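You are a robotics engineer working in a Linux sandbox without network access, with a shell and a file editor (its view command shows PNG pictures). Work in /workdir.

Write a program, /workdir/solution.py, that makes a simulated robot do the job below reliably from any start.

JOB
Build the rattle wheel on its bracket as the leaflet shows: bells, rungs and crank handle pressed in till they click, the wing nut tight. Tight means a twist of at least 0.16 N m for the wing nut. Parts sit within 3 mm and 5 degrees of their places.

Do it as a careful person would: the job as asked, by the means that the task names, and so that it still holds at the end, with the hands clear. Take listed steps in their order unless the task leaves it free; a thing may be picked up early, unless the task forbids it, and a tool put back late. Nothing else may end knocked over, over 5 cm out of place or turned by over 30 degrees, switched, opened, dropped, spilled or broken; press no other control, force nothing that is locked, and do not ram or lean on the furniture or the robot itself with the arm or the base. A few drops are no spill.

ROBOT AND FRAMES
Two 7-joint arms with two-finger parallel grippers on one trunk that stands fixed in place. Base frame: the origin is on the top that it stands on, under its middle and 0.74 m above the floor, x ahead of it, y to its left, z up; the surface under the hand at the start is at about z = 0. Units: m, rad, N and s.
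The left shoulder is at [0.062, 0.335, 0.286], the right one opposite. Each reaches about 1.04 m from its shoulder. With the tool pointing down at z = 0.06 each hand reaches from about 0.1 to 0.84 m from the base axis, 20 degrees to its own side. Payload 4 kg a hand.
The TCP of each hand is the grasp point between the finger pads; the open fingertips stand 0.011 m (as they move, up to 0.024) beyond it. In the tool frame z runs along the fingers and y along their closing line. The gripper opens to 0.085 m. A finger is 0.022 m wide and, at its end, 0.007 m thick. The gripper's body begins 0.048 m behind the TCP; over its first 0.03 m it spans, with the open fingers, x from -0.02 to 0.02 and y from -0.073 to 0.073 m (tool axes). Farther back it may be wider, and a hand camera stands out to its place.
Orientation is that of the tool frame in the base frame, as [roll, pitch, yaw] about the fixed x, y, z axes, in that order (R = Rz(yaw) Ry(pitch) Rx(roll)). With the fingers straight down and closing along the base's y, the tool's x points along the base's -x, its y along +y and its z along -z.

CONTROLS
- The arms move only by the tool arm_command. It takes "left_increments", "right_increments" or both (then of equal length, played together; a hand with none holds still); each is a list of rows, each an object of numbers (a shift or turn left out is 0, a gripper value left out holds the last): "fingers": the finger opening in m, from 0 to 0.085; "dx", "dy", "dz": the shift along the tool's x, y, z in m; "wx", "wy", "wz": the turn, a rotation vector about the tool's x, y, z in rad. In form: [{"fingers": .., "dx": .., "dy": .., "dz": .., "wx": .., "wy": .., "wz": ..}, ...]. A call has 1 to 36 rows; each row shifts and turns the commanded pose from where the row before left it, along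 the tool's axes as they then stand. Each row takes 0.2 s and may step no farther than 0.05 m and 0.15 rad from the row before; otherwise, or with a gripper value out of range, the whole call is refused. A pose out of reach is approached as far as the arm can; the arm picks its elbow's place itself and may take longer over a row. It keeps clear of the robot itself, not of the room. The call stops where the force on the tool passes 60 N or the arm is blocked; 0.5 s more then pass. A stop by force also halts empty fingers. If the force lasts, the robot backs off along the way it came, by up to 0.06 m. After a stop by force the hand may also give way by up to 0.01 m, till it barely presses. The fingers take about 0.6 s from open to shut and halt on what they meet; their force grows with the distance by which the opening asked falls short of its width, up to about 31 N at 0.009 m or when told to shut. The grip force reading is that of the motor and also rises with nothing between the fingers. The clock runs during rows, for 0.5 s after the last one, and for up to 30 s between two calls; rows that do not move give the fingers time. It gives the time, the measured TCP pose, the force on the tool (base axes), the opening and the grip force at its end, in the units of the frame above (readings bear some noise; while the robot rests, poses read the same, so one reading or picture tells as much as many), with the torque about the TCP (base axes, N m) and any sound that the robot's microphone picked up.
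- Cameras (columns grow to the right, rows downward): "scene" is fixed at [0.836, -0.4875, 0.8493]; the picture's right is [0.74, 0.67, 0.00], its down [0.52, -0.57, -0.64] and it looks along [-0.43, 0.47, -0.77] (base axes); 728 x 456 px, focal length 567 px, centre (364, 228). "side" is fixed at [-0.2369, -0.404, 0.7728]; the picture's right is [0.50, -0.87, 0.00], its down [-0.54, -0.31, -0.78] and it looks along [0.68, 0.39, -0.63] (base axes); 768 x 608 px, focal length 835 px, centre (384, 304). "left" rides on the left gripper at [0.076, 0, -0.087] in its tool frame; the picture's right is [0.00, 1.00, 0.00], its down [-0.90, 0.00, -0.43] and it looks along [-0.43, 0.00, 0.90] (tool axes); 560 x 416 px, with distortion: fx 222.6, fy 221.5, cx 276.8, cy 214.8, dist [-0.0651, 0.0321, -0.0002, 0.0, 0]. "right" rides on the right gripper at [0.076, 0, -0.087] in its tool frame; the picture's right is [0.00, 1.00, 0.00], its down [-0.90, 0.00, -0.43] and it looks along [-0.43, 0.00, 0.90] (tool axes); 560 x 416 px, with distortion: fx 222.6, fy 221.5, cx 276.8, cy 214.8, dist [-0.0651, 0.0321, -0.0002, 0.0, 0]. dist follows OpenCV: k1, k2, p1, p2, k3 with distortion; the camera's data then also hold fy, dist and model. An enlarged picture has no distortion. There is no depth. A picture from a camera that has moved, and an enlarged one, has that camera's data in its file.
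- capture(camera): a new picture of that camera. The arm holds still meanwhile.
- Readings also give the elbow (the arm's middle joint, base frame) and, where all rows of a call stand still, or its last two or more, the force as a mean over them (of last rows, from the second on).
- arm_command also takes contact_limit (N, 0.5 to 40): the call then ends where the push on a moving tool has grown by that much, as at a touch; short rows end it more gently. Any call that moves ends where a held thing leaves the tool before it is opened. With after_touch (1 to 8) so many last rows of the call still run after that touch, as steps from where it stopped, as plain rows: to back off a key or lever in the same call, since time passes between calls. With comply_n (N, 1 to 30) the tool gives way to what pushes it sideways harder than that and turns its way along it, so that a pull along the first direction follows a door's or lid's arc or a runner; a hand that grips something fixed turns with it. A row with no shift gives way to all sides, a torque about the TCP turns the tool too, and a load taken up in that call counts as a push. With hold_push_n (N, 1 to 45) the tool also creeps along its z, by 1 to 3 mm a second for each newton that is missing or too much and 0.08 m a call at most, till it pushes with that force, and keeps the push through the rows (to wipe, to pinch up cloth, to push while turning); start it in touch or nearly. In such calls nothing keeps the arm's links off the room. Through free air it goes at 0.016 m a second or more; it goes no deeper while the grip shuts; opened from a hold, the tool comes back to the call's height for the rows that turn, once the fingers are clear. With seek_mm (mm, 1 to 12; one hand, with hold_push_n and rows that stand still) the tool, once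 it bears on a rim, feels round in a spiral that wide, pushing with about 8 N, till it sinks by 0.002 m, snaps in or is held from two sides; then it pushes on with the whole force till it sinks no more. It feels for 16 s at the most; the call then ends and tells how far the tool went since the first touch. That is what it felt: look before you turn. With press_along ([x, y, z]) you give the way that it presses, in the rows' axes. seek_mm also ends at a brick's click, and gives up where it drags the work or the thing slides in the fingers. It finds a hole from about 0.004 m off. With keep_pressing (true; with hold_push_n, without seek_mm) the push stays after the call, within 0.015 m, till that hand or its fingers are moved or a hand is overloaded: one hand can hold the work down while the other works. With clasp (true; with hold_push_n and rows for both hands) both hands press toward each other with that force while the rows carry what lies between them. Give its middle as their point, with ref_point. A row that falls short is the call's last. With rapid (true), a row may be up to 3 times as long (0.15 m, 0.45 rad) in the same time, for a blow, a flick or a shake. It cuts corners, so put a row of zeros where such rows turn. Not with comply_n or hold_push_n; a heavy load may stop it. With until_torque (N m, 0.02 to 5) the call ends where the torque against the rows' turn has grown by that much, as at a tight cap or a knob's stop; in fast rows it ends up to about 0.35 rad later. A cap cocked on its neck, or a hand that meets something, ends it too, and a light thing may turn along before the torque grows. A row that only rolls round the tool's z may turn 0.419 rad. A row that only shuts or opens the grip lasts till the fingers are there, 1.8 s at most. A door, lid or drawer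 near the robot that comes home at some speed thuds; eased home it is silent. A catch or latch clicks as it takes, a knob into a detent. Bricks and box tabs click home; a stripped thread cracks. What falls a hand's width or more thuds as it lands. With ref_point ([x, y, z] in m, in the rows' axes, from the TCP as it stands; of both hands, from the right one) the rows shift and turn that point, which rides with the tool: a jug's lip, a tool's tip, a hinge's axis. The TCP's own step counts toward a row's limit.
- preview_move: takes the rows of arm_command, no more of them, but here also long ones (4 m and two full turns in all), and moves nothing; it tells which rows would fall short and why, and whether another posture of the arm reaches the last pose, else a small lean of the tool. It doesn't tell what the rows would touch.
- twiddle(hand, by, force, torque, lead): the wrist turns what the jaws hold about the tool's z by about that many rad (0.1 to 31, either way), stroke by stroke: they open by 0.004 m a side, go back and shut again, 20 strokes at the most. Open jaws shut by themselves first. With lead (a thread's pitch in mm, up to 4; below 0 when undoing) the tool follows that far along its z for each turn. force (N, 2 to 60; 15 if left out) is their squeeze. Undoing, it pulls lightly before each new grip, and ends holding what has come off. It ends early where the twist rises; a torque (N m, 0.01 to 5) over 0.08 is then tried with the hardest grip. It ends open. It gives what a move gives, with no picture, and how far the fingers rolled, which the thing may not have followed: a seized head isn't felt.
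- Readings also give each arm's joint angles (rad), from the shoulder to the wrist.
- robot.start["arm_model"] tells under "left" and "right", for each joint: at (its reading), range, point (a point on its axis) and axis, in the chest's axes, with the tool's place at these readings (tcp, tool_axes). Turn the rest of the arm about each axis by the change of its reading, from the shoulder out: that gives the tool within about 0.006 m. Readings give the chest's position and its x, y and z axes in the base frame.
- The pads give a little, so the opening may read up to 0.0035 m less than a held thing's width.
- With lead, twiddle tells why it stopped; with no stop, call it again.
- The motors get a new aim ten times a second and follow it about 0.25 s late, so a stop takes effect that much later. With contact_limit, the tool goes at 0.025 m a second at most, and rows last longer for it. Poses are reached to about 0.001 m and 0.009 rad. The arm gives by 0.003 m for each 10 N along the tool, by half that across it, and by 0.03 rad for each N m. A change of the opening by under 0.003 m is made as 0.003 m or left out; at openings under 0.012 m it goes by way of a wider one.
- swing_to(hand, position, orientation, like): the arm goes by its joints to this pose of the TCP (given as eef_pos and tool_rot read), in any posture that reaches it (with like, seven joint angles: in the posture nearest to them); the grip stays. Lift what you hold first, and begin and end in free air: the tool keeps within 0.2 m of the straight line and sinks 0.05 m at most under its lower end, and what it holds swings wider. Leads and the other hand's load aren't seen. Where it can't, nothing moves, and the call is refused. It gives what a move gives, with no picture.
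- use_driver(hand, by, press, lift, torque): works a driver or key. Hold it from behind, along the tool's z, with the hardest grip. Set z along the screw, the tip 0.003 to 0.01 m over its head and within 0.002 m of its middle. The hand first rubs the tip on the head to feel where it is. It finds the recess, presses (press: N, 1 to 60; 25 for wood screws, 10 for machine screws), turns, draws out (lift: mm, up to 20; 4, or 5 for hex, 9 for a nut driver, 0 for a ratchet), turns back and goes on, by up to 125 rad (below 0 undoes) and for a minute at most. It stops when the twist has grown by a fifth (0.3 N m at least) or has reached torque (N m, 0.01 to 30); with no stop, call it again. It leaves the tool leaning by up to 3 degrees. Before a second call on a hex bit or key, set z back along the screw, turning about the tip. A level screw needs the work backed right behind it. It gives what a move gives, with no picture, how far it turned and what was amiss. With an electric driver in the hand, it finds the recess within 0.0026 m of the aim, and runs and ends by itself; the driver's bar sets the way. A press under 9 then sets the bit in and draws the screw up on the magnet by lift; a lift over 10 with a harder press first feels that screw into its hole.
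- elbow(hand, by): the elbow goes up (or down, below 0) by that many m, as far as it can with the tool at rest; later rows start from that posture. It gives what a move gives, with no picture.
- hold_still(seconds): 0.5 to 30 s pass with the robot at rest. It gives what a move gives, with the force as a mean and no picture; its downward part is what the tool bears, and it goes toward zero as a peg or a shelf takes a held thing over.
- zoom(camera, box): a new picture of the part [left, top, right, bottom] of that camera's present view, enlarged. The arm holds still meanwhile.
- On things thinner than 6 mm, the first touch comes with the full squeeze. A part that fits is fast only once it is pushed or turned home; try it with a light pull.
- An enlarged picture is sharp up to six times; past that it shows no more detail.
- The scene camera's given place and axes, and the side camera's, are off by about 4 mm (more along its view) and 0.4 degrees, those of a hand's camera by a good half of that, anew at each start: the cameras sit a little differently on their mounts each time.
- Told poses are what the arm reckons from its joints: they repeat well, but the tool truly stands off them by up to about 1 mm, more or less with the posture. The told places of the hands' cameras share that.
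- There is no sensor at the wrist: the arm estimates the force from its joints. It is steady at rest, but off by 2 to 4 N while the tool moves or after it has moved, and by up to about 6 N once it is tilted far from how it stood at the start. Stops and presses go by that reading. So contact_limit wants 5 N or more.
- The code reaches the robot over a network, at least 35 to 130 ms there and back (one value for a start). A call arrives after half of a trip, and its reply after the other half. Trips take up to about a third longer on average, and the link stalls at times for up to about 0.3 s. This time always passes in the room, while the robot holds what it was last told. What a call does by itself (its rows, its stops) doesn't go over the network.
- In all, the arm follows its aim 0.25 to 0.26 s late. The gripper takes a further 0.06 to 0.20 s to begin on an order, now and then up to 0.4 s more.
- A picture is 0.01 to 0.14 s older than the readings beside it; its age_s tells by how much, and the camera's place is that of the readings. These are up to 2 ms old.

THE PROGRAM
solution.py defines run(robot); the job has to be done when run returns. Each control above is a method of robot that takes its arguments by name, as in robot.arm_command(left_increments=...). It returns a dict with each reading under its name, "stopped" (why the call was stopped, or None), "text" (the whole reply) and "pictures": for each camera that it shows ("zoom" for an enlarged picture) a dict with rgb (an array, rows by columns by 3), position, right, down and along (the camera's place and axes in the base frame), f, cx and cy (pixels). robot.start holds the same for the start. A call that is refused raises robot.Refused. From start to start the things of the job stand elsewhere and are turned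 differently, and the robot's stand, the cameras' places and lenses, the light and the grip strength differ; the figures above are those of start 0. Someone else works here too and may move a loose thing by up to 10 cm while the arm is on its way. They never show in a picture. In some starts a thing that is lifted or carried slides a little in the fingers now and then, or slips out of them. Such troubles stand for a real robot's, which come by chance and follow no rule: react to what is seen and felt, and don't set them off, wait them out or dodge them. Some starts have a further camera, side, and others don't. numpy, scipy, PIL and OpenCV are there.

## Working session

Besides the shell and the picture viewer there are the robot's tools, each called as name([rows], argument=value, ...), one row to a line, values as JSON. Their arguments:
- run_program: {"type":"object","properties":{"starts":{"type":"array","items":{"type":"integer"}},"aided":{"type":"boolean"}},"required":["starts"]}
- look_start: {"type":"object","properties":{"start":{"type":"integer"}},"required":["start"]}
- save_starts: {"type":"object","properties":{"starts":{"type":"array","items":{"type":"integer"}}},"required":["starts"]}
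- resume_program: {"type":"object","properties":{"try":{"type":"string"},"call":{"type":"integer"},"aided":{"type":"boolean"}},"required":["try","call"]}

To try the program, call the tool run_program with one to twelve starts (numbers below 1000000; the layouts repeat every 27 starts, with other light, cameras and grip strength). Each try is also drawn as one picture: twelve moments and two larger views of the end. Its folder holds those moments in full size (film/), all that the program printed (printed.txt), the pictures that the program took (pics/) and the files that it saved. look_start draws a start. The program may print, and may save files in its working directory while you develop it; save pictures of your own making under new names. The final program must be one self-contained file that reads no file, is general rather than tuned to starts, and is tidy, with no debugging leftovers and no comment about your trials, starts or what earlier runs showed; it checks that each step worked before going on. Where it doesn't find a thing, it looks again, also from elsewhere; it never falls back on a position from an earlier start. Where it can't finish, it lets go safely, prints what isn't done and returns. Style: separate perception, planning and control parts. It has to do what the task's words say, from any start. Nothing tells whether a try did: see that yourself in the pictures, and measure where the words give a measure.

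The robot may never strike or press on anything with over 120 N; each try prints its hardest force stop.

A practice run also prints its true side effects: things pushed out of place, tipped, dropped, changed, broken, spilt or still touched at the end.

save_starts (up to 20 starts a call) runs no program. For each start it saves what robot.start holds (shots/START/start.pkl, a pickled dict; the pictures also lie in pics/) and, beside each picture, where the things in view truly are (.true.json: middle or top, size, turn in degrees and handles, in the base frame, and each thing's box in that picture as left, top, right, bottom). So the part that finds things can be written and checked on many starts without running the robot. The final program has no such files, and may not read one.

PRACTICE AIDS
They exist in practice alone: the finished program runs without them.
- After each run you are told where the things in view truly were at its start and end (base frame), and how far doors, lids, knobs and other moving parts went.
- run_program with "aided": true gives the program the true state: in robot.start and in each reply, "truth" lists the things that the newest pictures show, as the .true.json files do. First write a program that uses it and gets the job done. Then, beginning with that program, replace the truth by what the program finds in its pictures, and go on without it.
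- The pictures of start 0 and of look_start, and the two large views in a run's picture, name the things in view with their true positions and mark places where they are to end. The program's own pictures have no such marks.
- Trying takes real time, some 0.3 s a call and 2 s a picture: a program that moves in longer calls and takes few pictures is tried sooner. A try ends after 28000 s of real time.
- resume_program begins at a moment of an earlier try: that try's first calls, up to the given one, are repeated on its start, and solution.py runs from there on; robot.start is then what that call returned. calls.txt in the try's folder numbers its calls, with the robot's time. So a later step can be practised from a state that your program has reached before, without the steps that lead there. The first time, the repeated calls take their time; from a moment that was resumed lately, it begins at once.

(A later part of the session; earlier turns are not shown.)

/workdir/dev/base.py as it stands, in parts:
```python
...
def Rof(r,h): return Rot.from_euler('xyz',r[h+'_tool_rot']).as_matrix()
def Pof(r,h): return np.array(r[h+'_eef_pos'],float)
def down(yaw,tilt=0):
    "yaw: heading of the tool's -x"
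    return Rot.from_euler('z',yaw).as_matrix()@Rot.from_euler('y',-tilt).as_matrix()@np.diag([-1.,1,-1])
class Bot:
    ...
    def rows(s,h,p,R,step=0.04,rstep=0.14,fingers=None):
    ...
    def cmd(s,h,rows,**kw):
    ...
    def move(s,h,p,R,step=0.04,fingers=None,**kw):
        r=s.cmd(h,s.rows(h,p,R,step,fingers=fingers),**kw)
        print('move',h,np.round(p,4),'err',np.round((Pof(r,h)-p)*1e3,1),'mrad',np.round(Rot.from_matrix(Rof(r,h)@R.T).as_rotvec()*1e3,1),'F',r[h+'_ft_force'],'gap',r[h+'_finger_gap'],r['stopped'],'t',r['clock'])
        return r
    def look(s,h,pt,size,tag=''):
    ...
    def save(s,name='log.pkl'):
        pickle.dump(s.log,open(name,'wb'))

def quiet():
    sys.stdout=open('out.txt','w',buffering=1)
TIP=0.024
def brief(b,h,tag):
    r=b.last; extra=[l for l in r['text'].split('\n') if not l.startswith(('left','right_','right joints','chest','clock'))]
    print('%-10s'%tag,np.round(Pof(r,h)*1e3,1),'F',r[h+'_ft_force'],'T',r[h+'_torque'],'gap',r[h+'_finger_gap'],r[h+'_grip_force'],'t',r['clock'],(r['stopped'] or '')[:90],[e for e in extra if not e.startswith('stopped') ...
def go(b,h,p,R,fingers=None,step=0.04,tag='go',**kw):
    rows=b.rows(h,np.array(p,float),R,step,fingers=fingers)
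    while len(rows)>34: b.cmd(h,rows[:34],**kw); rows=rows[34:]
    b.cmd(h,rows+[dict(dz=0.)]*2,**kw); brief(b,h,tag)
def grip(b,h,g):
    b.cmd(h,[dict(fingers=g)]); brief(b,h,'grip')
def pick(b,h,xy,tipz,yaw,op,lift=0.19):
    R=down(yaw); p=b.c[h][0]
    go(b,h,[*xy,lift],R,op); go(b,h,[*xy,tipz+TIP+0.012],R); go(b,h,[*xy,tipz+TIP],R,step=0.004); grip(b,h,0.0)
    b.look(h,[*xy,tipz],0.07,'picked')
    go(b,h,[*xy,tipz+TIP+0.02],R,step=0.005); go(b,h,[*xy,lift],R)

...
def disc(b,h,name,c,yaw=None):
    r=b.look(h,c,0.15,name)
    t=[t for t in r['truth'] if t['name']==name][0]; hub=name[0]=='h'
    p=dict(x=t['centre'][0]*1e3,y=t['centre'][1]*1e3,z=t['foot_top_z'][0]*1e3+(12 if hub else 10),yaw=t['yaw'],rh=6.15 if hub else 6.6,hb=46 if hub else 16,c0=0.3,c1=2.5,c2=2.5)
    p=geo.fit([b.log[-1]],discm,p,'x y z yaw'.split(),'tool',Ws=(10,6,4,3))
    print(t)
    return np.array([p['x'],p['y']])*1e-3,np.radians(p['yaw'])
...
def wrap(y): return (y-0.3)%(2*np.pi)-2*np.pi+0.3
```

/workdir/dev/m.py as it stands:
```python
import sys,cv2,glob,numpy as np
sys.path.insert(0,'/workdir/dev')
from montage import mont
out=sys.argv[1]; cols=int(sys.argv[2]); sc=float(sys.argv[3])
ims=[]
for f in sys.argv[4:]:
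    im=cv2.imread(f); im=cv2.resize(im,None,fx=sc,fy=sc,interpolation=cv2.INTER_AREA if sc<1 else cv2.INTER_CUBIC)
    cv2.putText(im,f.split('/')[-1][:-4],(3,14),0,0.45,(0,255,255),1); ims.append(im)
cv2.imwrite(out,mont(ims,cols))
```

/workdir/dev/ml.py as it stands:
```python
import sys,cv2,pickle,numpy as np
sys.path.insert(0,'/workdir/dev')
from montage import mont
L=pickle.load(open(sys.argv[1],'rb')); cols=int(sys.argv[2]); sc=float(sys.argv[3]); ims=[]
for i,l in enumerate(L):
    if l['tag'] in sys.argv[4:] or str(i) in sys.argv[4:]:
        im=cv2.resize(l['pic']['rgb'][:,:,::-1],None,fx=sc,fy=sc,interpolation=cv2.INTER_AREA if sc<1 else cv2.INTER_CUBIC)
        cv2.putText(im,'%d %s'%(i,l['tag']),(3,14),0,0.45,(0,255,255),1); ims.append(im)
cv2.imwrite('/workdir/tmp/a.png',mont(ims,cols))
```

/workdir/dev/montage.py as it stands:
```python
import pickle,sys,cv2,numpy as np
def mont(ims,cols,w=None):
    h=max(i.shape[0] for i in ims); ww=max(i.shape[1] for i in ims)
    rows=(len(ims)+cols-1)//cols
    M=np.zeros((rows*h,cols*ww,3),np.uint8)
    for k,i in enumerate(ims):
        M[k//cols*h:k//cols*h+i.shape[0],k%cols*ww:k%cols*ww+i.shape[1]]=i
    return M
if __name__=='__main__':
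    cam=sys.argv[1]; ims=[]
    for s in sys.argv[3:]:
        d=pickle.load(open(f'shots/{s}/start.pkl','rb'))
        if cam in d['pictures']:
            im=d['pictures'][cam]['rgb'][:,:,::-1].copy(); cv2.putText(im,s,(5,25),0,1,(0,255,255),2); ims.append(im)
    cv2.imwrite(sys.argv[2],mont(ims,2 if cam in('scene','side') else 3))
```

```bash
cd /workdir; d=$(ls -d runs/* | tail -1); grep -v '^go\|^grip' $d/out.txt | sed 's/T \[[^]]*\]//; s/stopped in row.*hand)/STOP/' | cut -c1-170 | head -90;  python3 dev/ml.py $d/log.pkl 7 0.42 $(seq 4 50)
```

```text
move left [0.3  0.4  0.45] err [ 0.1  0.1 -0.7] mrad [-4.9  2.7 -1.6] F [0.3, -0.4, 0.0] gap 0.0852 None t 5.4
down       [400.3  14.2  86.3] F [0.6, 1.0, 1.5]  gap 0.0188 30.3 t 27.2  
tool med res 0.210 x=288.05 y=-125.24 z=14.00 yaw=114.24
{'name': 'hub disc', 'centre': [0.288, -0.125, 0.029], 'size': [0.116, 0.116, 0.058], 'yaw': 114.0, 'tilt': 0, 'foot_top_z': [0.0, 0.058]}
tool med res 0.259 x=288.07 y=-125.03 z=13.80 yaw=114.23
{'name': 'hub disc', 'centre': [0.288, -0.125, 0.029], 'size': [0.116, 0.116, 0.058], 'yaw': 114.0, 'tilt': 0, 'foot_top_z': [0.0, 0.058]}
tool med res 0.256 x=287.88 y=-125.05 z=13.81 yaw=114.22
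{'name': 'hub disc', 'centre': [0.288, -0.125, 0.029], 'size': [0.116, 0.116, 0.058], 'yaw': 114.0, 'tilt': 0, 'foot_top_z': [0.0, 0.058]}
down       [400.1  13.7 191.2] F [0.8, -0.5, -1.1]  gap 0.026 31.0 t 50.9  
down       [400.1  13.7 188.4] F [0.9, -0.3, 0.0]  gap 0.026 30.7 t 52.3 STOP: the force on the tool changed by as much as was asked; the  
tool med res 0.239 x=399.57 y=14.80 z=43.70 yaw=114.29
{'name': 'hub disc', 'centre': [0.4, 0.015, 0.059], 'size': [0.116, 0.116, 0.058], 'yaw': 114.0, 'tilt': 0, 'foot_top_z': [0.03, 0.088]}
STAGE hub
yaw -0.6232569621992512
touch      [379.3  30.   76.9] F [-0.3, -0.4, -0.2]  gap 0.0192 30.8 t 75.7 STOP: the force on the tool changed by as much as was asked; the 
push       [379.   29.8  76.7] F [-0.5, -0.7, 3.1]  gap 0.0192 30.5 t 76.7  
push       [379.   29.8  76.6] F [-0.1, -0.6, 4.6]  gap 0.0192 31.1 t 77.8  
push       [379.3  30.2  76.5] F [-0.2, -0.7, 7.0]  gap 0.0192 31.2 t 78.8  
push       [379.5  30.5  76.4] F [-0.7, -1.0, 10.4]  gap 0.0192 30.9 t 79.8  
push       [379.2  30.8  75.7] F [-1.3, -1.8, 11.8]  gap 0.0192 30.5 t 80.9  ['heard: snap']
push       [379.4  31.1  75.6] F [-1.5, -2.1, 15.2]  gap 0.0192 31.1 t 81.9  
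push       [379.6  31.2  75.6] F [-0.9, -1.6, 16.6]  gap 0.0192 30.7 t 82.9  
push       [379.7  31.6  75.1] F [-2.0, -0.8, 19.3]  gap 0.0192 30.4 t 83.9  
push       [380.   31.9  73.5] F [-1.6, -0.7, 19.8]  gap 0.0192 30.9 t 84.9  
push       [380.   31.6  72.3] F [-1.1, -0.3, 20.4]  gap 0.0192 30.9 t 85.9  
push       [380.2  31.6  71.1] F [-0.9, -0.4, 20.4]  gap 0.0192 30.5 t 86.9  
push       [380.1  31.7  69.7] F [-0.8, -0.4, 20.5]  gap 0.0192 30.7 t 87.9  
tool med res 0.279 x=399.33 y=14.35 z=43.61 yaw=110.36
{'name': 'hub disc', 'centre': [0.4, 0.015, 0.059], 'size': [0.116, 0.116, 0.058], 'yaw': 110.0, 'tilt': 0, 'foot_top_z': [0.03, 0.088]}
yaw -3.833357963333646
touch      [419.1  -2.8  79. ] F [-0.5, -0.2, 0.0]  gap 0.02 30.8 t 114.7 STOP: the force on the tool changed by as much as was asked; the 
push       [419.4  -2.5  78.8] F [-0.7, -0.1, 2.9]  gap 0.02 31.2 t 115.7  
push       [419.5  -2.2  78.7] F [-0.9, -0.2, 5.0]  gap 0.02 30.9 t 116.7  
push       [419.5  -2.2  78.6] F [-0.8, 0.2, 6.7]  gap 0.02 30.8 t 117.7  
push       [419.5  -2.1  78.4] F [-1.4, 0.0, 10.4]  gap 0.02 30.9 t 118.8  
push       [419.9  -2.2  77.4] F [-1.5, -0.4, 10.8]  gap 0.02 31.1 t 119.8  ['heard: snap']
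push       [420.   -2.1  76.6] F [-2.0, -0.3, 13.3]  gap 0.02 31.0 t 120.8  
push       [420.2  -1.8  76.4] F [-2.2, -0.5, 14.4]  gap 0.02 31.0 t 121.8  
push       [420.3  -1.7  76. ] F [-2.0, 0.1, 17.3]  gap 0.02 31.1 t 122.8  
push       [420.3  -1.7  75.1] F [-2.3, -0.2, 18.6]  gap 0.02 30.3 t 123.8  
push       [420.8  -1.5  74.2] F [-2.3, -0.1, 18.5]  gap 0.02 30.8 t 124.8  
push       [421.   -1.4  72.1] F [-1.7, 0.3, 18.5]  gap 0.0196 30.9 t 125.8  
push       [421.1  -1.1  70.9] F [-1.8, 0.2, 18.7]  gap 0.0196 31.4 t 126.9  
tool med res 0.222 x=399.76 y=14.29 z=43.69 yaw=113.52
{'name': 'hub disc', 'centre': [0.4, 0.015, 0.059], 'size': [0.116, 0.116, 0.058], 'yaw': 114.0, 'tilt': 0, 'foot_top_z': [0.03, 0.088]}
STAGE rung 0 -1.1602545452316366
touch      [382.7  55.4 100.6] F [0.1, -0.8, -0.8]  gap 0.012 31.4 t 153.2 STOP: the force on the tool changed by as much as was asked; the ['heard: snap']
push       [382.6  55.3 100.4] F [0.1, -0.6, 1.3]  gap 0.012 30.9 t 154.2  
push       [382.6  55.5 100.1] F [-0.1, -0.8, 3.3]  gap 0.012 30.9 t 155.2  
push       [382.8  55.7 100. ] F [-0.4, -1.2, 5.3]  gap 0.012 31.0 t 156.2  
push       [382.8  55.7  99.9] F [-0.4, -1.2, 9.0]  gap 0.012 30.4 t 157.2  
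push       [383.   55.9  99.9] F [-0.4, -1.5, 10.8]  gap 0.012 31.1 t 158.3  
push       [383.6  56.2  99.8] F [-0.5, -2.0, 14.5]  gap 0.012 31.4 t 159.3  
push       [383.9  56.3  99.8] F [-0.4, -1.8, 16.1]  gap 0.012 30.8 t 160.3  
push       [384.5  56.3  98.8] F [-0.5, -2.3, 18.0]  gap 0.012 30.8 t 161.3  
push       [384.5  56.7  98.1] F [-0.1, -2.0, 18.2]  gap 0.012 30.9 t 162.3  
push       [385.1  56.9  96.4] F [-0.4, -2.1, 18.5]  gap 0.012 30.8 t 163.3  
push       [385.2  56.9  95. ] F [-0.8, -2.0, 18.6]  gap 0.012 30.2 t 164.3  
push       [385.5  57.1  94. ] F [-0.5, -2.7, 18.5]  gap 0.012 30.7 t 165.3  
tool med res 0.296 x=399.88 y=14.59 z=43.55 yaw=109.85
{'name': 'hub disc', 'centre': [0.4, 0.015, 0.059], 'size': [0.116, 0.116, 0.058], 'yaw': 110.0, 'tilt': 0, 'foot_top_z': [0.03, 0.088]}
STAGE rung 1 -0.17720489362156028
touch      [356.6  22.  101.6] F [1.7, 0.6, 0.2]  gap 0.012 30.5 t 190.2 STOP: the force on the tool changed by as much as was asked; the 
push       [356.5  21.8 101.5] F [1.6, 0.2, 3.7]  gap 0.012 30.8 t 191.2  
push       [356.4  21.8 101.4] F [2.0, 0.4, 5.4]  gap 0.012 30.6 t 192.2  
push       [356.7  22.4 101.3] F [1.8, 0.4, 7.2]  gap 0.012 31.1 t 193.2  
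push       [356.7  22.5 100.3] F [0.9, -0.2, 9.6]  gap 0.012 31.0 t 194.2  ['heard: snap']
push       [356.8  22.8 100.2] F [0.6, -0.3, 11.6]  gap 0.012 31.3 t 195.2  
push       [357.1  23.  100.4] F [0.9, -0.1, 15.1]  gap 0.012 30.6 t 196.2  
push       [357.2  23.  100.4] F [-0.1, 0.1, 17.3]  gap 0.012 30.7 t 197.2  
push       [357.   23.6  99.3] F [-0.7, -0.5, 18.8]  gap 0.012 30.6 t 198.3  
push       [357.4  24.1  97.9] F [-0.4, -0.1, 19.0]  gap 0.012 31.3 t 199.3  
push       [357.3  24.   97.2] F [0.6, -0.2, 20.3]  gap 0.012 30.6 t 200.3  
push       [357.4  24.2  95.7] F [1.1, -0.2, 20.1]  gap 0.012 31.2 t 201.3  
push       [357.7  24.4  94.3] F [0.8, 0.1, 20.2]  gap 0.012 30.8 t 202.3  
tool med res 0.287 x=400.04 y=14.41 z=43.82 yaw=107.43
{'name': 'hub disc', 'centre': [0.4, 0.015, 0.059], 'size': [0.116, 0.116, 0.058], 'yaw': 107.0, 'tilt': 0, 'foot_top_z': [0.03, 0.088]}
STAGE rung 2 -2.313750826616472
touch      [369.8 -18.   89.7] F [0.2, -0.5, -0.8]  gap 0.0 24.7 t 229.1  
push       [369.9 -18.1  88.7] F [1.2, -0.3, -0.7]  gap 0.0 25.3 t 230.2  
push       [370.  -17.9  86.6] F [0.5, -0.3, -0.6]  gap 0.0 24.9 t 231.2  
push       [369.9 -18.2  85.7] F [0.5, -0.3, -1.2]  gap 0.0 24.9 t 232.2  
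push       [370.  -17.6  84.3] F [0.6, -0.2, -0.8]  gap 0.0 24.2 t 233.2  
push       [370.  -17.7  82. ] F [1.3, 0.4, 0.0]  gap 0.0 24.9 t 234.2  
push       [370.  -17.7  81. ] F [1.1, 0.3, 0.0]  gap 0.0 25.3 t 235.2  
push       [369.9 -17.8  79. ] F [1.6, 0.0, -0.4]  gap 0.0 25.3 t 236.2  
push       [370.  -17.7  77.9] F [1.3, 0.4, 0.0]  gap 0.0 25.1 t 237.2  
push       [369.8 -17.8  77. ] F [1.0, 0.6, 0.3]  gap 0.0 25.3 t 238.2  
push       [369.5 -17.8  74.8] F [0.9, -0.4, 0.1]  gap 0.0 24.6 t 239.2  
push       [369.8 -17.8  73.8] F [0.6, -0.3, 0.4]  gap 0.0 24.9 t 240.2  
```

View /workdir/tmp/a.png

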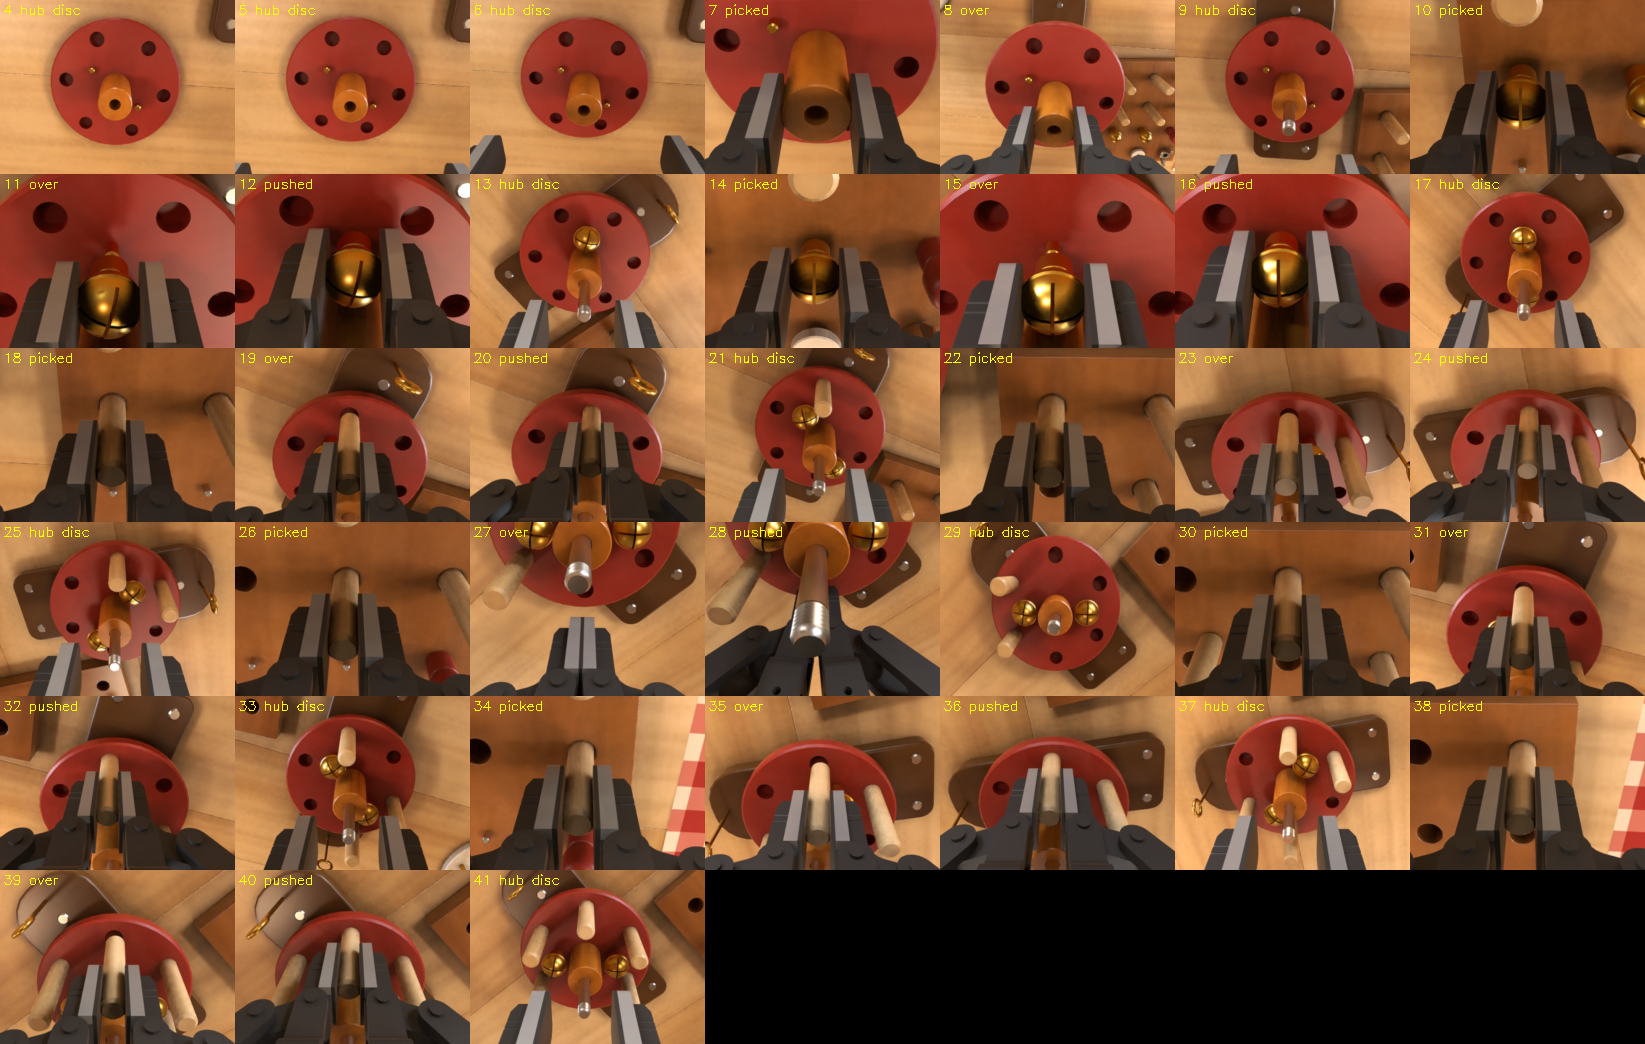

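```bash
cd /workdir; d=$(ls -d runs/* | tail -1); grep -A12 'STAGE rung 2' $d/out.txt | sed 's/T \[[^]]*\]//' | cut -c1-330; grep -B3 -A4 '188.4' $d/out.txt | cut -c1-200; grep -A40 'STAGE rung 3' $d/out.txt | grep -i 'heard\|touch' | cut -c1-200;  grep -c snap $d/out.txt; tail -3 $d/calls.txt; python3 dev/m.py tmp/a.png 2 1 $d/film/07* $d/film/11*
```

```text
STAGE rung 2 -2.313750826616472
go         [553.4 -64.7 209.8] F [1.0, 0.0, -0.2]  gap 0.0304 0.1 t 209.4  
go         [553.1 -64.4  82.6] F [0.9, -0.9, 0.0]  gap 0.0304 0.0 t 211.3  
go         [553.1 -64.5  70.7] F [1.9, -0.5, 0.3]  gap 0.0304 0.0 t 213.1  
grip       [553.2 -64.4  70.8] F [1.9, -0.4, 0.5]  gap 0.012 30.7 t 214.3  
go         [553.1 -64.3  91.1] F [0.4, -0.7, 0.2]  gap 0.012 31.6 t 216.4  
go         [554.1 -64.5 210.6] F [1.4, -0.3, -0.5]  gap 0.012 30.6 t 218.0  
go         [461.5 -41.7 210.4] F [1.1, 0.1, -0.8]  gap 0.0 24.7 t 219.2 stopped in row 4 (right hand): the held thing left the tool; the commanded pose is now the ['heard: thud']
go         [370.1 -17.9 114.2] F [0.2, 1.0, 0.4]  gap 0.0 25.0 t 225.6  
touch      [369.8 -18.   89.7] F [0.2, -0.5, -0.8]  gap 0.0 24.7 t 229.1  
push       [369.9 -18.1  88.7] F [1.2, -0.3, -0.7]  gap 0.0 25.3 t 230.2  
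push       [370.  -17.9  86.6] F [0.5, -0.3, -0.6]  gap 0.0 24.9 t 231.2  
push       [369.9 -18.2  85.7] F [0.5, -0.3, -1.2]  gap 0.0 24.9 t 232.2  
go         [399.7  14.  221.2] F [0.4, 1.0, -1.4] T [-0.13, -0.06, -0.07] gap 0.026 31.0 t 47.6  
go         [400.3  13.  205.2] F [-0.4, 0.0, -0.8] T [0.17, -0.16, -0.09] gap 0.026 31.3 t 48.8  
down       [400.1  13.7 191.2] F [0.8, -0.5, -1.1] T [0.23, 0.0, 0.06] gap 0.026 31.0 t 50.9  
down       [400.1  13.7 188.4] F [0.9, -0.3, 0.0] T [0.14, 0.03, -0.08] gap 0.026 30.7 t 52.3 stopped in row 4 (right hand): the force on the tool changed by as much as was asked; the  
grip       [400.1  13.7 188.4] F [1.0, -0.1, -0.1] T [0.16, 0.05, -0.1] gap 0.0452 0.0 t 53.5  
go         [399.4  14.5 190.6] F [0.7, 0.0, -0.2] T [0.19, -0.01, -0.14] gap 0.0452 0.2 t 54.8  
tool med res 0.239 x=399.57 y=14.80 z=43.70 yaw=114.29
{'name': 'hub disc', 'centre': [0.4, 0.015, 0.059], 'size': [0.116, 0.116, 0.058], 'yaw': 114.0, 'tilt': 0, 'foot_top_z': [0.03, 0.088]}
STAGE hub
touch      [413.3 -27.  101.1] F [0.6, 0.6, 0.3] T [0.07, 0.06, 0.05] gap 0.012 31.2 t 269.3 stopped in row 11 (right hand): the force on the tool changed by as much as was asked; the 
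push       [413.  -27.4  99.5] F [1.5, 1.3, 6.0] T [0.12, 0.21, -0.1] gap 0.012 30.7 t 272.3  ['heard: snap']
touch      [442.7   6.4  99.6] F [2.0, 0.6, 1.1] T [-0.07, 0.03, -0.08] gap 0.012 30.9 t 311.1 stopped in row 12 (right hand): the force on the tool changed by as much as was asked; the 
7
259 364.4 s arm_command
260 366.0 s arm_command
261 366.1 s zoom
```

View /workdir/tmp/a.png

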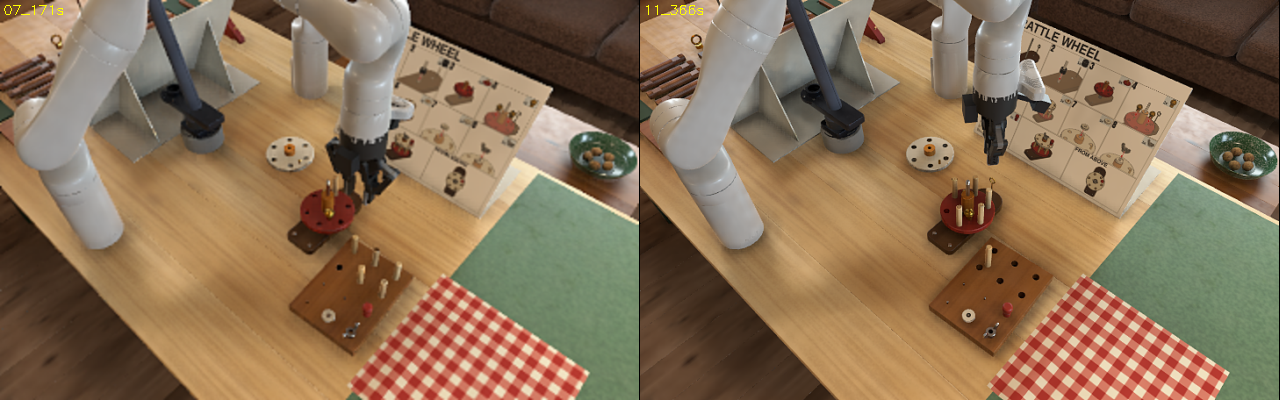

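```bash
cd /workdir; python3 - <<'E'
import cv2,numpy as np,json
# rectify the leaflet zooms on the leaflet's plane
def cam(n):
    j=json.load(open(f'runs/001_start0/pics/{n}_zoom.json')); return j,cv2.imread(f'runs/001_start0/pics/{n}_zoom.png')
o=np.array([0.223,0.2365,0.0]); u=np.array([1.,0,0]); v=np.array([0,0.124,0.265]); v/=np.linalg.norm(v)
outs=[]
for n,(u0,u1,v0,v1) in(('005',(0.26,0.42,0,0.11)),('015',(0.11,0.27,0,0.11)),('012',(0.27,0.43,0.16,0.27))):
    j,im=cam(n); A=np.array([j['right'],j['down'],j['along']])
    U,V=np.meshgrid(np.linspace(u0,u1,480),np.linspace(v1,v0,330))
    q=(o+U[...,None]*u+V[...,None]*v-j['position'])@A.T
    outs.append(cv2.remap(im,(q[...,0]/q[...,2]*j['f']+j['cx']).astype('f'),(q[...,1]/q[...,2]*j['f']+j['cy']).astype('f'),cv2.INTER_CUBIC))
cv2.imwrite('tmp/b.png',np.hstack(outs))
E
cat > dev/x6.py <<'E'
def run(robot):
    quiet()
    b=Bot(robot); h='right'
    ax=np.array([0.3998,0.0144]); Y=-1.5
    def turn(p,y0,y1):
        n=int(abs(y1-y0)/2)+1
        for k in range(1,n+1): go(b,h,p,down(y0+(y1-y0)*k/n))
    _,hy=disc(b,h,'hub disc',[*ax,0.05])
    pick(b,h,[0.514,-0.053],0.062,Y,0.035,0.21)
    aa=hy+2*np.pi/3; t=ax+0.044*np.array([np.cos(aa),np.sin(aa)]); yaw=wrap(aa+np.pi)
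    if yaw<-4.6: yaw+=np.pi
    go(b,h,[*t,0.21],down(yaw)); go(b,h,[*t,0.042+0.042+TIP+0.006],down(yaw),contact_limit=8)
    go(b,h,[*t,0.09],down(yaw),step=0.002,contact_limit=6,tag='touch')
    b.cmd(h,[dict(dz=0.)]*5,hold_push_n=15); brief(b,h,'hold15')
    b.cmd(h,[dict(dz=0.)]*2); brief(b,h,'after')
    grip(b,h,0.025); go(b,h,[*t,0.135],down(yaw)); grip(b,h,0.0)
    go(b,h,[*t,0.11],down(yaw),step=0.002,contact_limit=6,tag='top')
    b.cmd(h,[dict(dz=0.)]*5,hold_push_n=40); brief(b,h,'hold40')
    b.cmd(h,[dict(dz=0.)]*2); brief(b,h,'after')
    go(b,h,[*t,0.21],down(yaw),0.085); go(b,h,[*ax,0.21],down(Y));_,hy=disc(b,h,'hub disc',[*ax,0.05])
    print('STAGE cover')
    xy=[0.1988,0.1042]
    for i in range(2):
        go(b,h,[*xy,0.21-0.08*i],down(Y),0.085); xy,cy=disc(b,h,'cover disc',[*xy,0.02])
    pick(b,h,xy,0.013,Y,0.045,0.2)
    d=(hy-cy+np.pi/2)%np.pi-np.pi/2; yaw=Y+d
    go(b,h,[*ax,0.2],down(yaw)); go(b,h,[*ax,0.130+0.013+TIP+0.006],down(yaw)); b.look(h,[*ax,0.14],0.15,'over')
    for i in range(3):
        go(b,h,[*ax,0.115],down(yaw),step=0.003,contact_limit=8,tag='down')
    b.look(h,[*ax,0.1],0.15,'down')
    b.cmd(h,[dict(dz=0.)]*5,hold_push_n=12); brief(b,h,'hold12')
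    grip(b,h,0.045); go(b,h,[*ax,0.2],down(yaw)); _,cy=disc(b,h,'cover disc',[*ax,0.1])
    print('STAGE washer')
    pick(b,h,[0.5605,-0.1642],0.0275,Y,0.04,0.19)
    go(b,h,[*ax,0.19],down(Y)); go(b,h,[*ax,0.130+0.0015+TIP+0.006],down(Y)); b.look(h,[*ax,0.135],0.06,'over')
    for i in range(2): go(b,h,[*ax,0.13],down(Y),step=0.002,contact_limit=6,tag='down')
    grip(b,h,0.04); go(b,h,[*ax,0.19],down(Y)); b.look(h,[*ax,0.12],0.06,'washer')
    print('STAGE nut')
    yn=np.radians(84-180)
    pick(b,h,[0.6103,-0.1609],0.0225,yn,0.032,0.19)
    go(b,h,[*ax,0.19],down(0.)); go(b,h,[*ax,0.130+0.0025+TIP+0.005],down(0.)); b.look(h,[*ax,0.135],0.06,'over')
    go(b,h,[*ax,0.14],down(0.),step=0.002,contact_limit=6,tag='down'); b.look(h,[*ax,0.135],0.06,'on')
    b.save()
    for i in range(9):
        b.cmd(h,[dict(wz=0.15)]*3,hold_push_n=4,until_torque=0.2); brief(b,h,'turn')
    b.look(h,[*ax,0.135],0.06,'turned')
    print(b.last['text'])
    b.save()
E
cat dev/base.py dev/x6.py > solution.py
```

```text
(no output)
```

View /workdir/tmp/b.png

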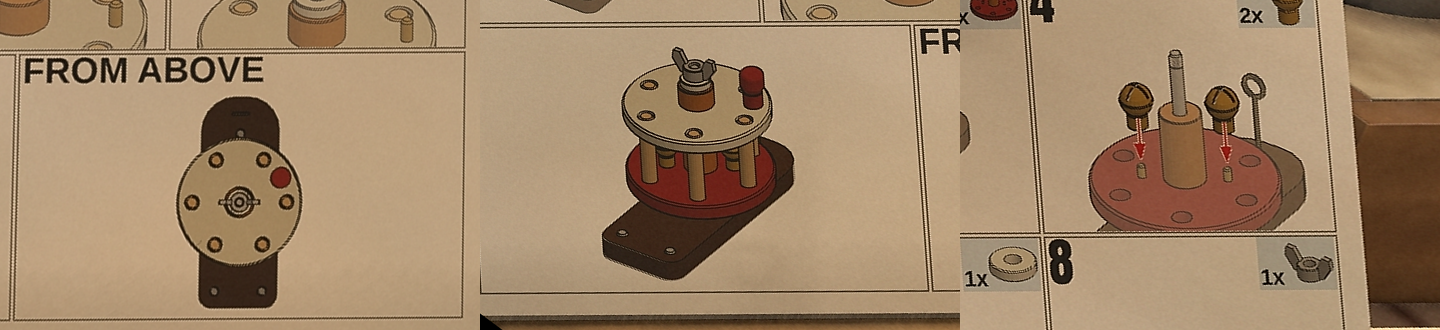

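resume_program(try="007_start0", call=260, aided=true)

```text
start 0: the program ran to its end; ended at 480 s after 81 calls; force stops 1, the hardest at 60 N; side effects: rr washer is still touched; picture: runs/008_start0/film.png
truly, at the start (base frame, m): axle spacer middle [0.511, -0.167, 0.027], turned -86.0 degrees; hub disc middle [0.288, -0.125, 0.029], turned 114.0 degrees; cover disc middle [0.199, 0.105, 0.013], turned -44.0 degrees; nylon washer middle [0.561, -0.164, 0.029], turned -86.0 degrees; spool rung middle [0.504, -0.068, 0.037], turned -86.0 degrees; spool rung middle [0.501, -0.018, 0.037], turned -86.0 degrees; spool rung middle [0.554, -0.064, 0.037], turned -86.0 degrees; spool rung middle [0.551, -0.014, 0.037], turned -86.0 degrees; spool rung middle [0.604, -0.061, 0.037], turned -86.0 degrees; spool rung middle [0.601, -0.011, 0.037], turned -86.0 degrees; brass bell middle [0.508, -0.117, 0.034], turned -86.0 degrees; brass bell middle [0.558, -0.114, 0.034], turned -86.0 degrees; crank handle middle [0.608, -0.111, 0.035], turned -86.0 degrees; wing nut middle [0.611, -0.161, 0.03], turned 84.0 degrees; rattle wheel leaflet middle [0.433, 0.333, 0.133], turned 0.0 degrees; parts holder middle [0.556, -0.089, 0.016], turned 4.0 degrees
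truly, at the end (base frame, m): axle spacer middle [0.4, 0.015, 0.023], turned -103.0 degrees; hub disc middle [0.4, 0.015, 0.059], turned 40.0 degrees; cover disc middle [0.4, 0.015, 0.111], turned -145.0 degrees; nylon washer middle [0.4, 0.015, 0.127], turned 179.0 degrees; spool rung middle [0.433, 0.043, 0.066], turned -139.0 degrees; spool rung middle [0.392, 0.059, 0.066], turned -80.0 degrees; spool rung middle [0.358, 0.03, 0.066], turned 148.0 degrees; spool rung middle [0.366, -0.013, 0.066], turned 19.0 degrees; spool rung middle [0.407, -0.028, 0.066], turned 99.0 degrees; spool rung middle [0.441, 0.0, 0.066], turned 160.0 degrees; brass bell middle [0.409, 0.04, 0.056], turned -122.0 degrees; brass bell middle [0.391, -0.009, 0.056], turned 69.0 degrees; crank handle middle [0.607, -0.111, 0.035], turned -86.0 degrees; wing nut middle [0.568, -0.16, 0.027], turned 89.0 degrees; parts holder middle [0.556, -0.089, 0.016], turned 4.0 degrees; rattle wheel leaflet middle [0.433, 0.333, 0.133], turned 0.0 degrees
```

```bash
cd /workdir; d=$(ls -d runs/* | tail -1); echo $d; grep -v '^go\|^{\|^left' $d/out.txt | sed 's/stopped in row.*hand)/STOP/' | cut -c1-210 | head -90;  python3 dev/ml.py $d/log.pkl 6 0.45 $(seq 2 50)
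```

```text
runs/008_start0
tool med res 0.490 x=399.61 y=13.99 z=43.47 yaw=109.11
grip       [515.  -52.4  86. ] F [0.3, 1.7, 0.2] T [-0.17, -0.03, -0.03] gap 0.012 30.6 t 373.1  
touch      [372.  -19.  100.7] F [1.9, -0.2, 0.6] T [0.28, 0.23, -0.12] gap 0.012 30.5 t 386.4 STOP: the force on the tool changed by as much as was asked; the 
hold15     [372.6 -18.5  99.4] F [-0.4, -1.6, 15.6] T [0.06, 0.25, -0.15] gap 0.012 31.1 t 388.0  ['heard: snap']
after      [372.7 -18.5  99.3] F [-0.3, -1.6, 15.6] T [0.06, 0.25, -0.16] gap 0.012 30.9 t 389.0  
grip       [372.6 -18.6  99.8] F [1.6, -0.3, 0.1] T [0.11, 0.18, -0.07] gap 0.0248 0.0 t 390.9  
grip       [370.5 -19.1 127.7] F [-0.4, -0.3, -0.5] T [0.19, -0.19, -0.05] gap 0.0 24.6 t 393.1  
top        [370.  -19.3 121.1] F [-0.2, -1.0, 0.9] T [0.28, -0.07, -0.02] gap 0.0 25.0 t 394.9 STOP: the force on the tool changed by as much as was asked; the  
hold40     [371.2 -19.4 120.5] F [-7.1, -7.5, 39.4] T [0.08, 0.13, -0.04] gap 0.0 21.4 t 396.5  
after      [371.4 -19.6 120.5] F [-6.8, -7.8, 39.3] T [0.09, 0.11, -0.02] gap 0.0 21.1 t 397.5  
tool med res 0.415 x=400.30 y=15.35 z=43.73 yaw=112.14
STAGE cover
tool med res 0.184 x=198.72 y=104.16 z=11.81 yaw=-44.20
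tool med res 0.222 x=198.62 y=104.79 z=11.82 yaw=-44.19
grip       [201.1 108.   33.2] F [1.6, -3.9, 33.9] T [-0.15, 0.0, 0.11] gap 0.0272 30.5 t 412.6  
down       [399.4  15.1 154.4] F [-0.2, -0.5, 1.0] T [0.1, -0.15, -0.12] gap 0.0268 31.0 t 421.0 STOP: the force on the tool changed by as much as was asked; the  
down       [399.4  15.  154.4] F [-0.4, -0.4, 0.8] T [0.09, -0.14, -0.04] gap 0.0268 31.0 t 422.2 STOP: the force on the tool changed by as much as was asked; the  
down       [399.4  15.  154.4] F [-0.5, -0.3, 1.0] T [0.05, -0.11, -0.03] gap 0.0268 30.8 t 423.4 STOP: the force on the tool changed by as much as was asked; the  
hold12     [399.4  15.  154.4] F [-2.8, -1.9, 10.9] T [-0.05, -0.04, -0.04] gap 0.0268 30.6 t 425.1  
grip       [399.3  15.  154.3] F [-0.6, 0.3, 0.6] T [0.07, -0.1, -0.01] gap 0.0448 0.1 t 426.6  
tool med res 0.132 x=400.15 y=14.66 z=110.02 yaw=-71.84
STAGE washer
grip       [ 559.5 -164.6   46.1] F [-0.2, -0.7, 0.2] T [0.31, -0.03, -0.12] gap 0.0228 30.8 t 435.4  
down       [399.8  15.2 147.5] F [-0.1, -0.5, 0.2] T [0.27, -0.03, 0.08] gap 0.0228 30.8 t 444.9 STOP: the force on the tool changed by as much as was asked; the  
down       [399.9  15.5 147.5] F [0.3, -0.7, 0.4] T [0.29, 0.07, -0.04] gap 0.0228 30.9 t 446.2 STOP: the force on the tool changed by as much as was asked; the  
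grip       [399.1  14.5 147.7] F [0.8, -0.7, -0.3] T [0.29, 0.12, 0.05] gap 0.0396 0.1 t 447.3  
STAGE nut
grip       [ 608.4 -162.5   47.2] F [-0.1, -0.9, -0.4] T [0.22, -0.12, -0.08] gap 0.0172 30.7 t 456.3  
down       [399.9  14.7 153.5] F [0.0, -0.6, -0.4] T [0.29, -0.1, -0.08] gap 0.0 20.7 t 467.2 STOP: the force on the tool changed by as much as was asked; the  
turn       [400.2  14.5 153.4] F [1.2, -1.2, 3.1] T [0.27, 0.1, 0.04] gap 0.0 20.3 t 468.6  
turn       [401.6  15.  153.5] F [0.5, -0.7, -1.4] T [0.32, 0.11, 0.03] gap 0.0 24.3 t 469.8 STOP: the force on the tool passed its limit at 60 N (the reading ['stops so far: 1, the hardest at 60 N']
turn       [403.   15.7 153.4] F [2.3, -1.6, 6.9] T [0.23, 0.07, -0.06] gap 0.0 21.0 t 471.1  ['stops so far: 1, the hardest at 60 N']
turn       [402.7  14.9 153.5] F [1.3, -1.6, 4.4] T [0.17, -0.12, -0.09] gap 0.0 20.9 t 472.8  ['stops so far: 1, the hardest at 60 N']
turn       [403.   14.4 153.5] F [0.7, -0.9, 5.0] T [0.06, -0.13, -0.02] gap 0.0 20.4 t 474.1  ['stops so far: 1, the hardest at 60 N']
turn       [402.3  14.7 153.6] F [2.7, -0.2, 1.9] T [0.0, -0.03, 0.06] gap 0.0 21.2 t 475.3  ['stops so far: 1, the hardest at 60 N']
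turn       [402.3  15.1 153.5] F [-0.1, 0.8, 2.1] T [-0.24, -0.14, -0.06] gap 0.0 20.6 t 476.6  ['stops so far: 1, the hardest at 60 N']
turn       [402.4  15.3 153.5] F [1.5, -1.4, 4.3] T [0.17, 0.02, -0.05] gap 0.0 20.9 t 478.3  ['stops so far: 1, the hardest at 60 N']
turn       [402.3  15.4 153.4] F [1.0, 1.4, 4.8] T [-0.09, 0.01, 0.08] gap 0.0 20.9 t 479.6  ['stops so far: 1, the hardest at 60 N']
clock: 479.6
right_eef_pos: [0.4023, 0.0154, 0.1534]
right_tool_rot: [-3.135, 0.0, -0.654]
right_ft_force: [1.0, 1.4, 4.8]
right_torque: [-0.09, 0.01, 0.08]
right_finger_gap: 0.0
right_grip_force: 20.9
right_joint angles: [1.471, 0.857, 1.246, 1.637, -0.85, 1.278, -0.717]
right_elbow: [0.1021, -0.0111, 0.5572]
right joints allow a turn about the tool's z of: [2.618, -5.411]
chest position: [-0.0, 0.0001, 0.2859]
chest axes: [[1.0, 0.0, 0.0001], [0.0, 1.0, 0.0], [-0.0001, 0.0, 1.0]]
stops so far: 1, the hardest at 60 N
```

View /workdir/tmp/a.png

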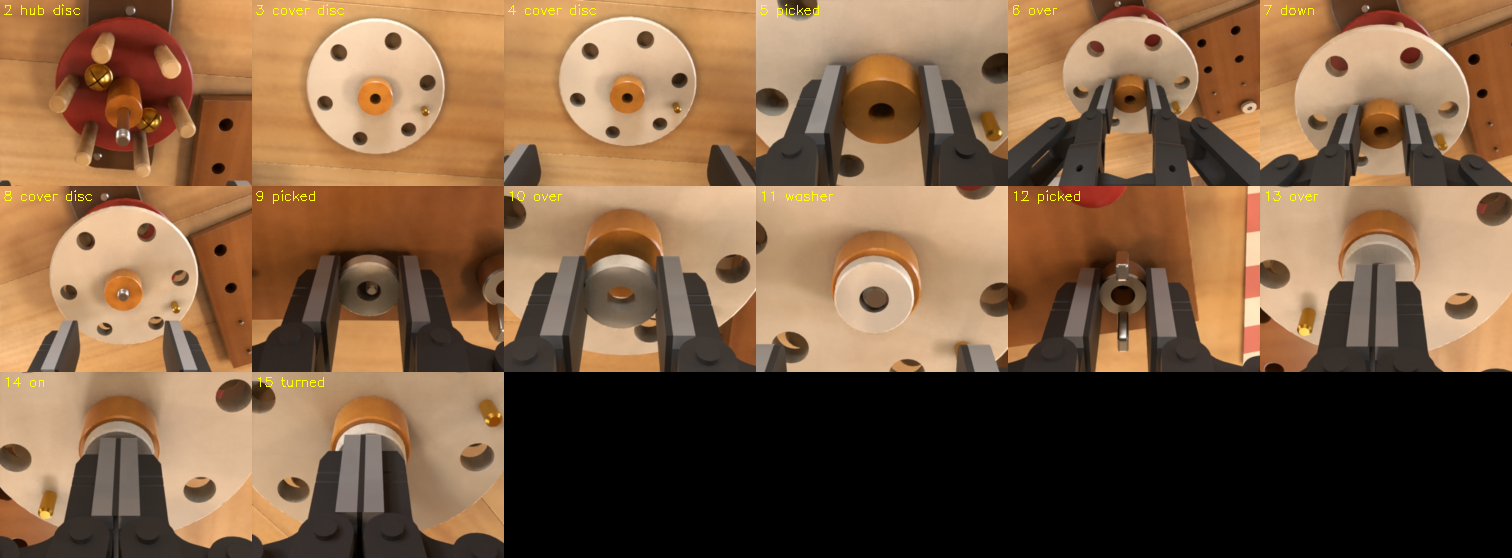

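```bash
cd /workdir; grep -A14 'STAGE nut' runs/008_start0/out.txt | sed 's/T \[[^]]*\]//' | cut -c1-200 | sed -n 4,9p; cat > dev/x7.py <<'E'
def run(robot):
    quiet()
    b=Bot(robot); h='right'; rng=np.random.default_rng(0)
    b.move('left',np.array([0.3,0.4,0.45]),down(-0.5))
    def err(P,R): return np.r_[(Pof(b.last,h)-P)*1e3,Rot.from_matrix(Rof(b.last,h)@R.T).as_rotvec()*1e3]
    def stats(tag,E): E=np.array(E); print(tag,'mean',E.mean(0).round(2),'sd',E.std(0).round(2),'max',abs(E).max(0).round(1))
    Z=[dict(dz=0.)]*2
    for name,tail,kw in (('plain',[],{}),('2.4',[0.0024],{}),('3x2.4',[0.0024]*3,{}),('4',[0.004]*2,{}),('8',[0.008]*2,{}),('cl2.4',[0.0024]*3,dict(contact_limit=8)),('cl5',[0.005]*2,dict(contact_limit=8))):
        E=[]
        for i in range(8):
            P=np.array([0.42,-0.05,0.2])+rng.uniform(-.04,.04,3); R=down(rng.uniform(-2,-1))
            b.cmd(h,b.rows(h,P+[0,0,sum(tail)],R)+([] if tail else Z))
            if tail: b.cmd(h,[dict(dz=t) for t in tail]+Z,**kw)
            E.append(err(P,R))
        stats(name,E)
    E=[];E2=[];E3=[];E4=[]
    for i in range(8):
        P=np.array([0.42,-0.05,0.2])+rng.uniform(-.04,.04,3); R=down(rng.uniform(-2,-1)); t=b.last['clock']
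        b.last=robot.swing_to(hand=h,position=P.tolist(),orientation=Rot.from_matrix(R).as_euler('xyz').tolist(),like=b.last[h+'_joint angles'])
        E.append(err(P,R)); dt=b.last['clock']-t
        b.cmd(h,Z); E2.append(err(P,R))
        P=P+[0.0003,0.0002,-0.003]
        b.last=robot.swing_to(hand=h,position=P.tolist(),orientation=Rot.from_matrix(R).as_euler('xyz').tolist(),like=b.last[h+'_joint angles'])
        E3.append(err(P,R))
        b.cmd(h,[dict(dz=0.0024)]*2+Z); E4.append(err(P+[0,0,-0.0048],R))
    stats('swing',E); stats('after',E2); stats('short',E3); stats('then',E4); print(dt,[l for l in b.last['text'].split('\n') if not l.startswith(('left','right_'))])
    for i in range(8):
        b.cmd(h,[dict(wz=0.3)]+[dict(dz=0.)]*(i%2)*4); b.look(h,Pof(b.last,h)-[0,0,0.1],0.1); l=b.log[-1]
        A=np.array([l['pic'][k] for k in('right','down','along')]).T
        print(i%2,np.round((l['pic']['position']-l['p']-l['R']@[0.07567,0,-0.0872])*1e3,2),np.round(Rot.from_matrix(A@(l['R']@geo.M0).T).as_rotvec()*1e3,1))
E
cat dev/base.py dev/x7.py > solution.py
```

```text
go         [ 608.4 -162.5   47.3] F [0.0, -1.0, -0.4]  gap 0.032 0.1 t 454.9  
grip       [ 608.4 -162.5   47.2] F [-0.1, -0.9, -0.4]  gap 0.0172 30.7 t 456.3  
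go         [ 608.7 -163.2   67.5] F [-0.6, 1.5, -1.9]  gap 0.0172 31.1 t 458.2  
go         [ 608.7 -162.   191. ] F [0.9, -0.8, -0.9]  gap 0.0 24.3 t 460.1 stopped in row 6 (right hand): the held thing left the tool; the commanded pose is now the 
go         [399.8  14.3 190.6] F [0.7, -0.4, -1.0]  gap 0.0 25.4 t 463.7  
go         [399.4  13.8 161.3] F [0.9, 0.5, -0.8]  gap 0.0 25.0 t 464.9  
```

run_program(starts=[0], aided=true)

```text
start 0: the program ran to its end; ended at 199 s after 153 calls; force stops 0; side effects: none; picture: runs/009_start0/film.png
truly, at the start (base frame, m): axle spacer middle [0.511, -0.167, 0.027], turned -86.0 degrees; hub disc middle [0.288, -0.125, 0.029], turned 114.0 degrees; cover disc middle [0.199, 0.105, 0.013], turned -44.0 degrees; nylon washer middle [0.561, -0.164, 0.029], turned -86.0 degrees; spool rung middle [0.504, -0.068, 0.037], turned -86.0 degrees; spool rung middle [0.501, -0.018, 0.037], turned -86.0 degrees; spool rung middle [0.554, -0.064, 0.037], turned -86.0 degrees; spool rung middle [0.551, -0.014, 0.037], turned -86.0 degrees; spool rung middle [0.604, -0.061, 0.037], turned -86.0 degrees; spool rung middle [0.601, -0.011, 0.037], turned -86.0 degrees; brass bell middle [0.508, -0.117, 0.034], turned -86.0 degrees; brass bell middle [0.558, -0.114, 0.034], turned -86.0 degrees; crank handle middle [0.608, -0.111, 0.035], turned -86.0 degrees; wing nut middle [0.611, -0.161, 0.03], turned 84.0 degrees; rattle wheel leaflet middle [0.433, 0.333, 0.133], turned 0.0 degrees; parts holder middle [0.556, -0.089, 0.016], turned 4.0 degrees
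truly, at the end (base frame, m): axle spacer middle [0.511, -0.167, 0.027], turned -86.0 degrees; hub disc middle [0.288, -0.125, 0.029], turned 114.0 degrees; cover disc middle [0.199, 0.105, 0.013], turned -44.0 degrees; nylon washer middle [0.561, -0.164, 0.029], turned -86.0 degrees; spool rung middle [0.504, -0.068, 0.037], turned -86.0 degrees; spool rung middle [0.501, -0.018, 0.037], turned -86.0 degrees; spool rung middle [0.554, -0.064, 0.037], turned -86.0 degrees; spool rung middle [0.551, -0.014, 0.037], turned -86.0 degrees; spool rung middle [0.604, -0.061, 0.037], turned -86.0 degrees; spool rung middle [0.601, -0.011, 0.037], turned -86.0 degrees; brass bell middle [0.508, -0.117, 0.034], turned -86.0 degrees; brass bell middle [0.558, -0.114, 0.034], turned -86.0 degrees; crank handle middle [0.608, -0.111, 0.035], turned -86.0 degrees; wing nut middle [0.611, -0.161, 0.03], turned 84.0 degrees; parts holder middle [0.556, -0.089, 0.016], turned 4.0 degrees; rattle wheel leaflet middle [0.433, 0.333, 0.133], turned 0.0 degrees
```

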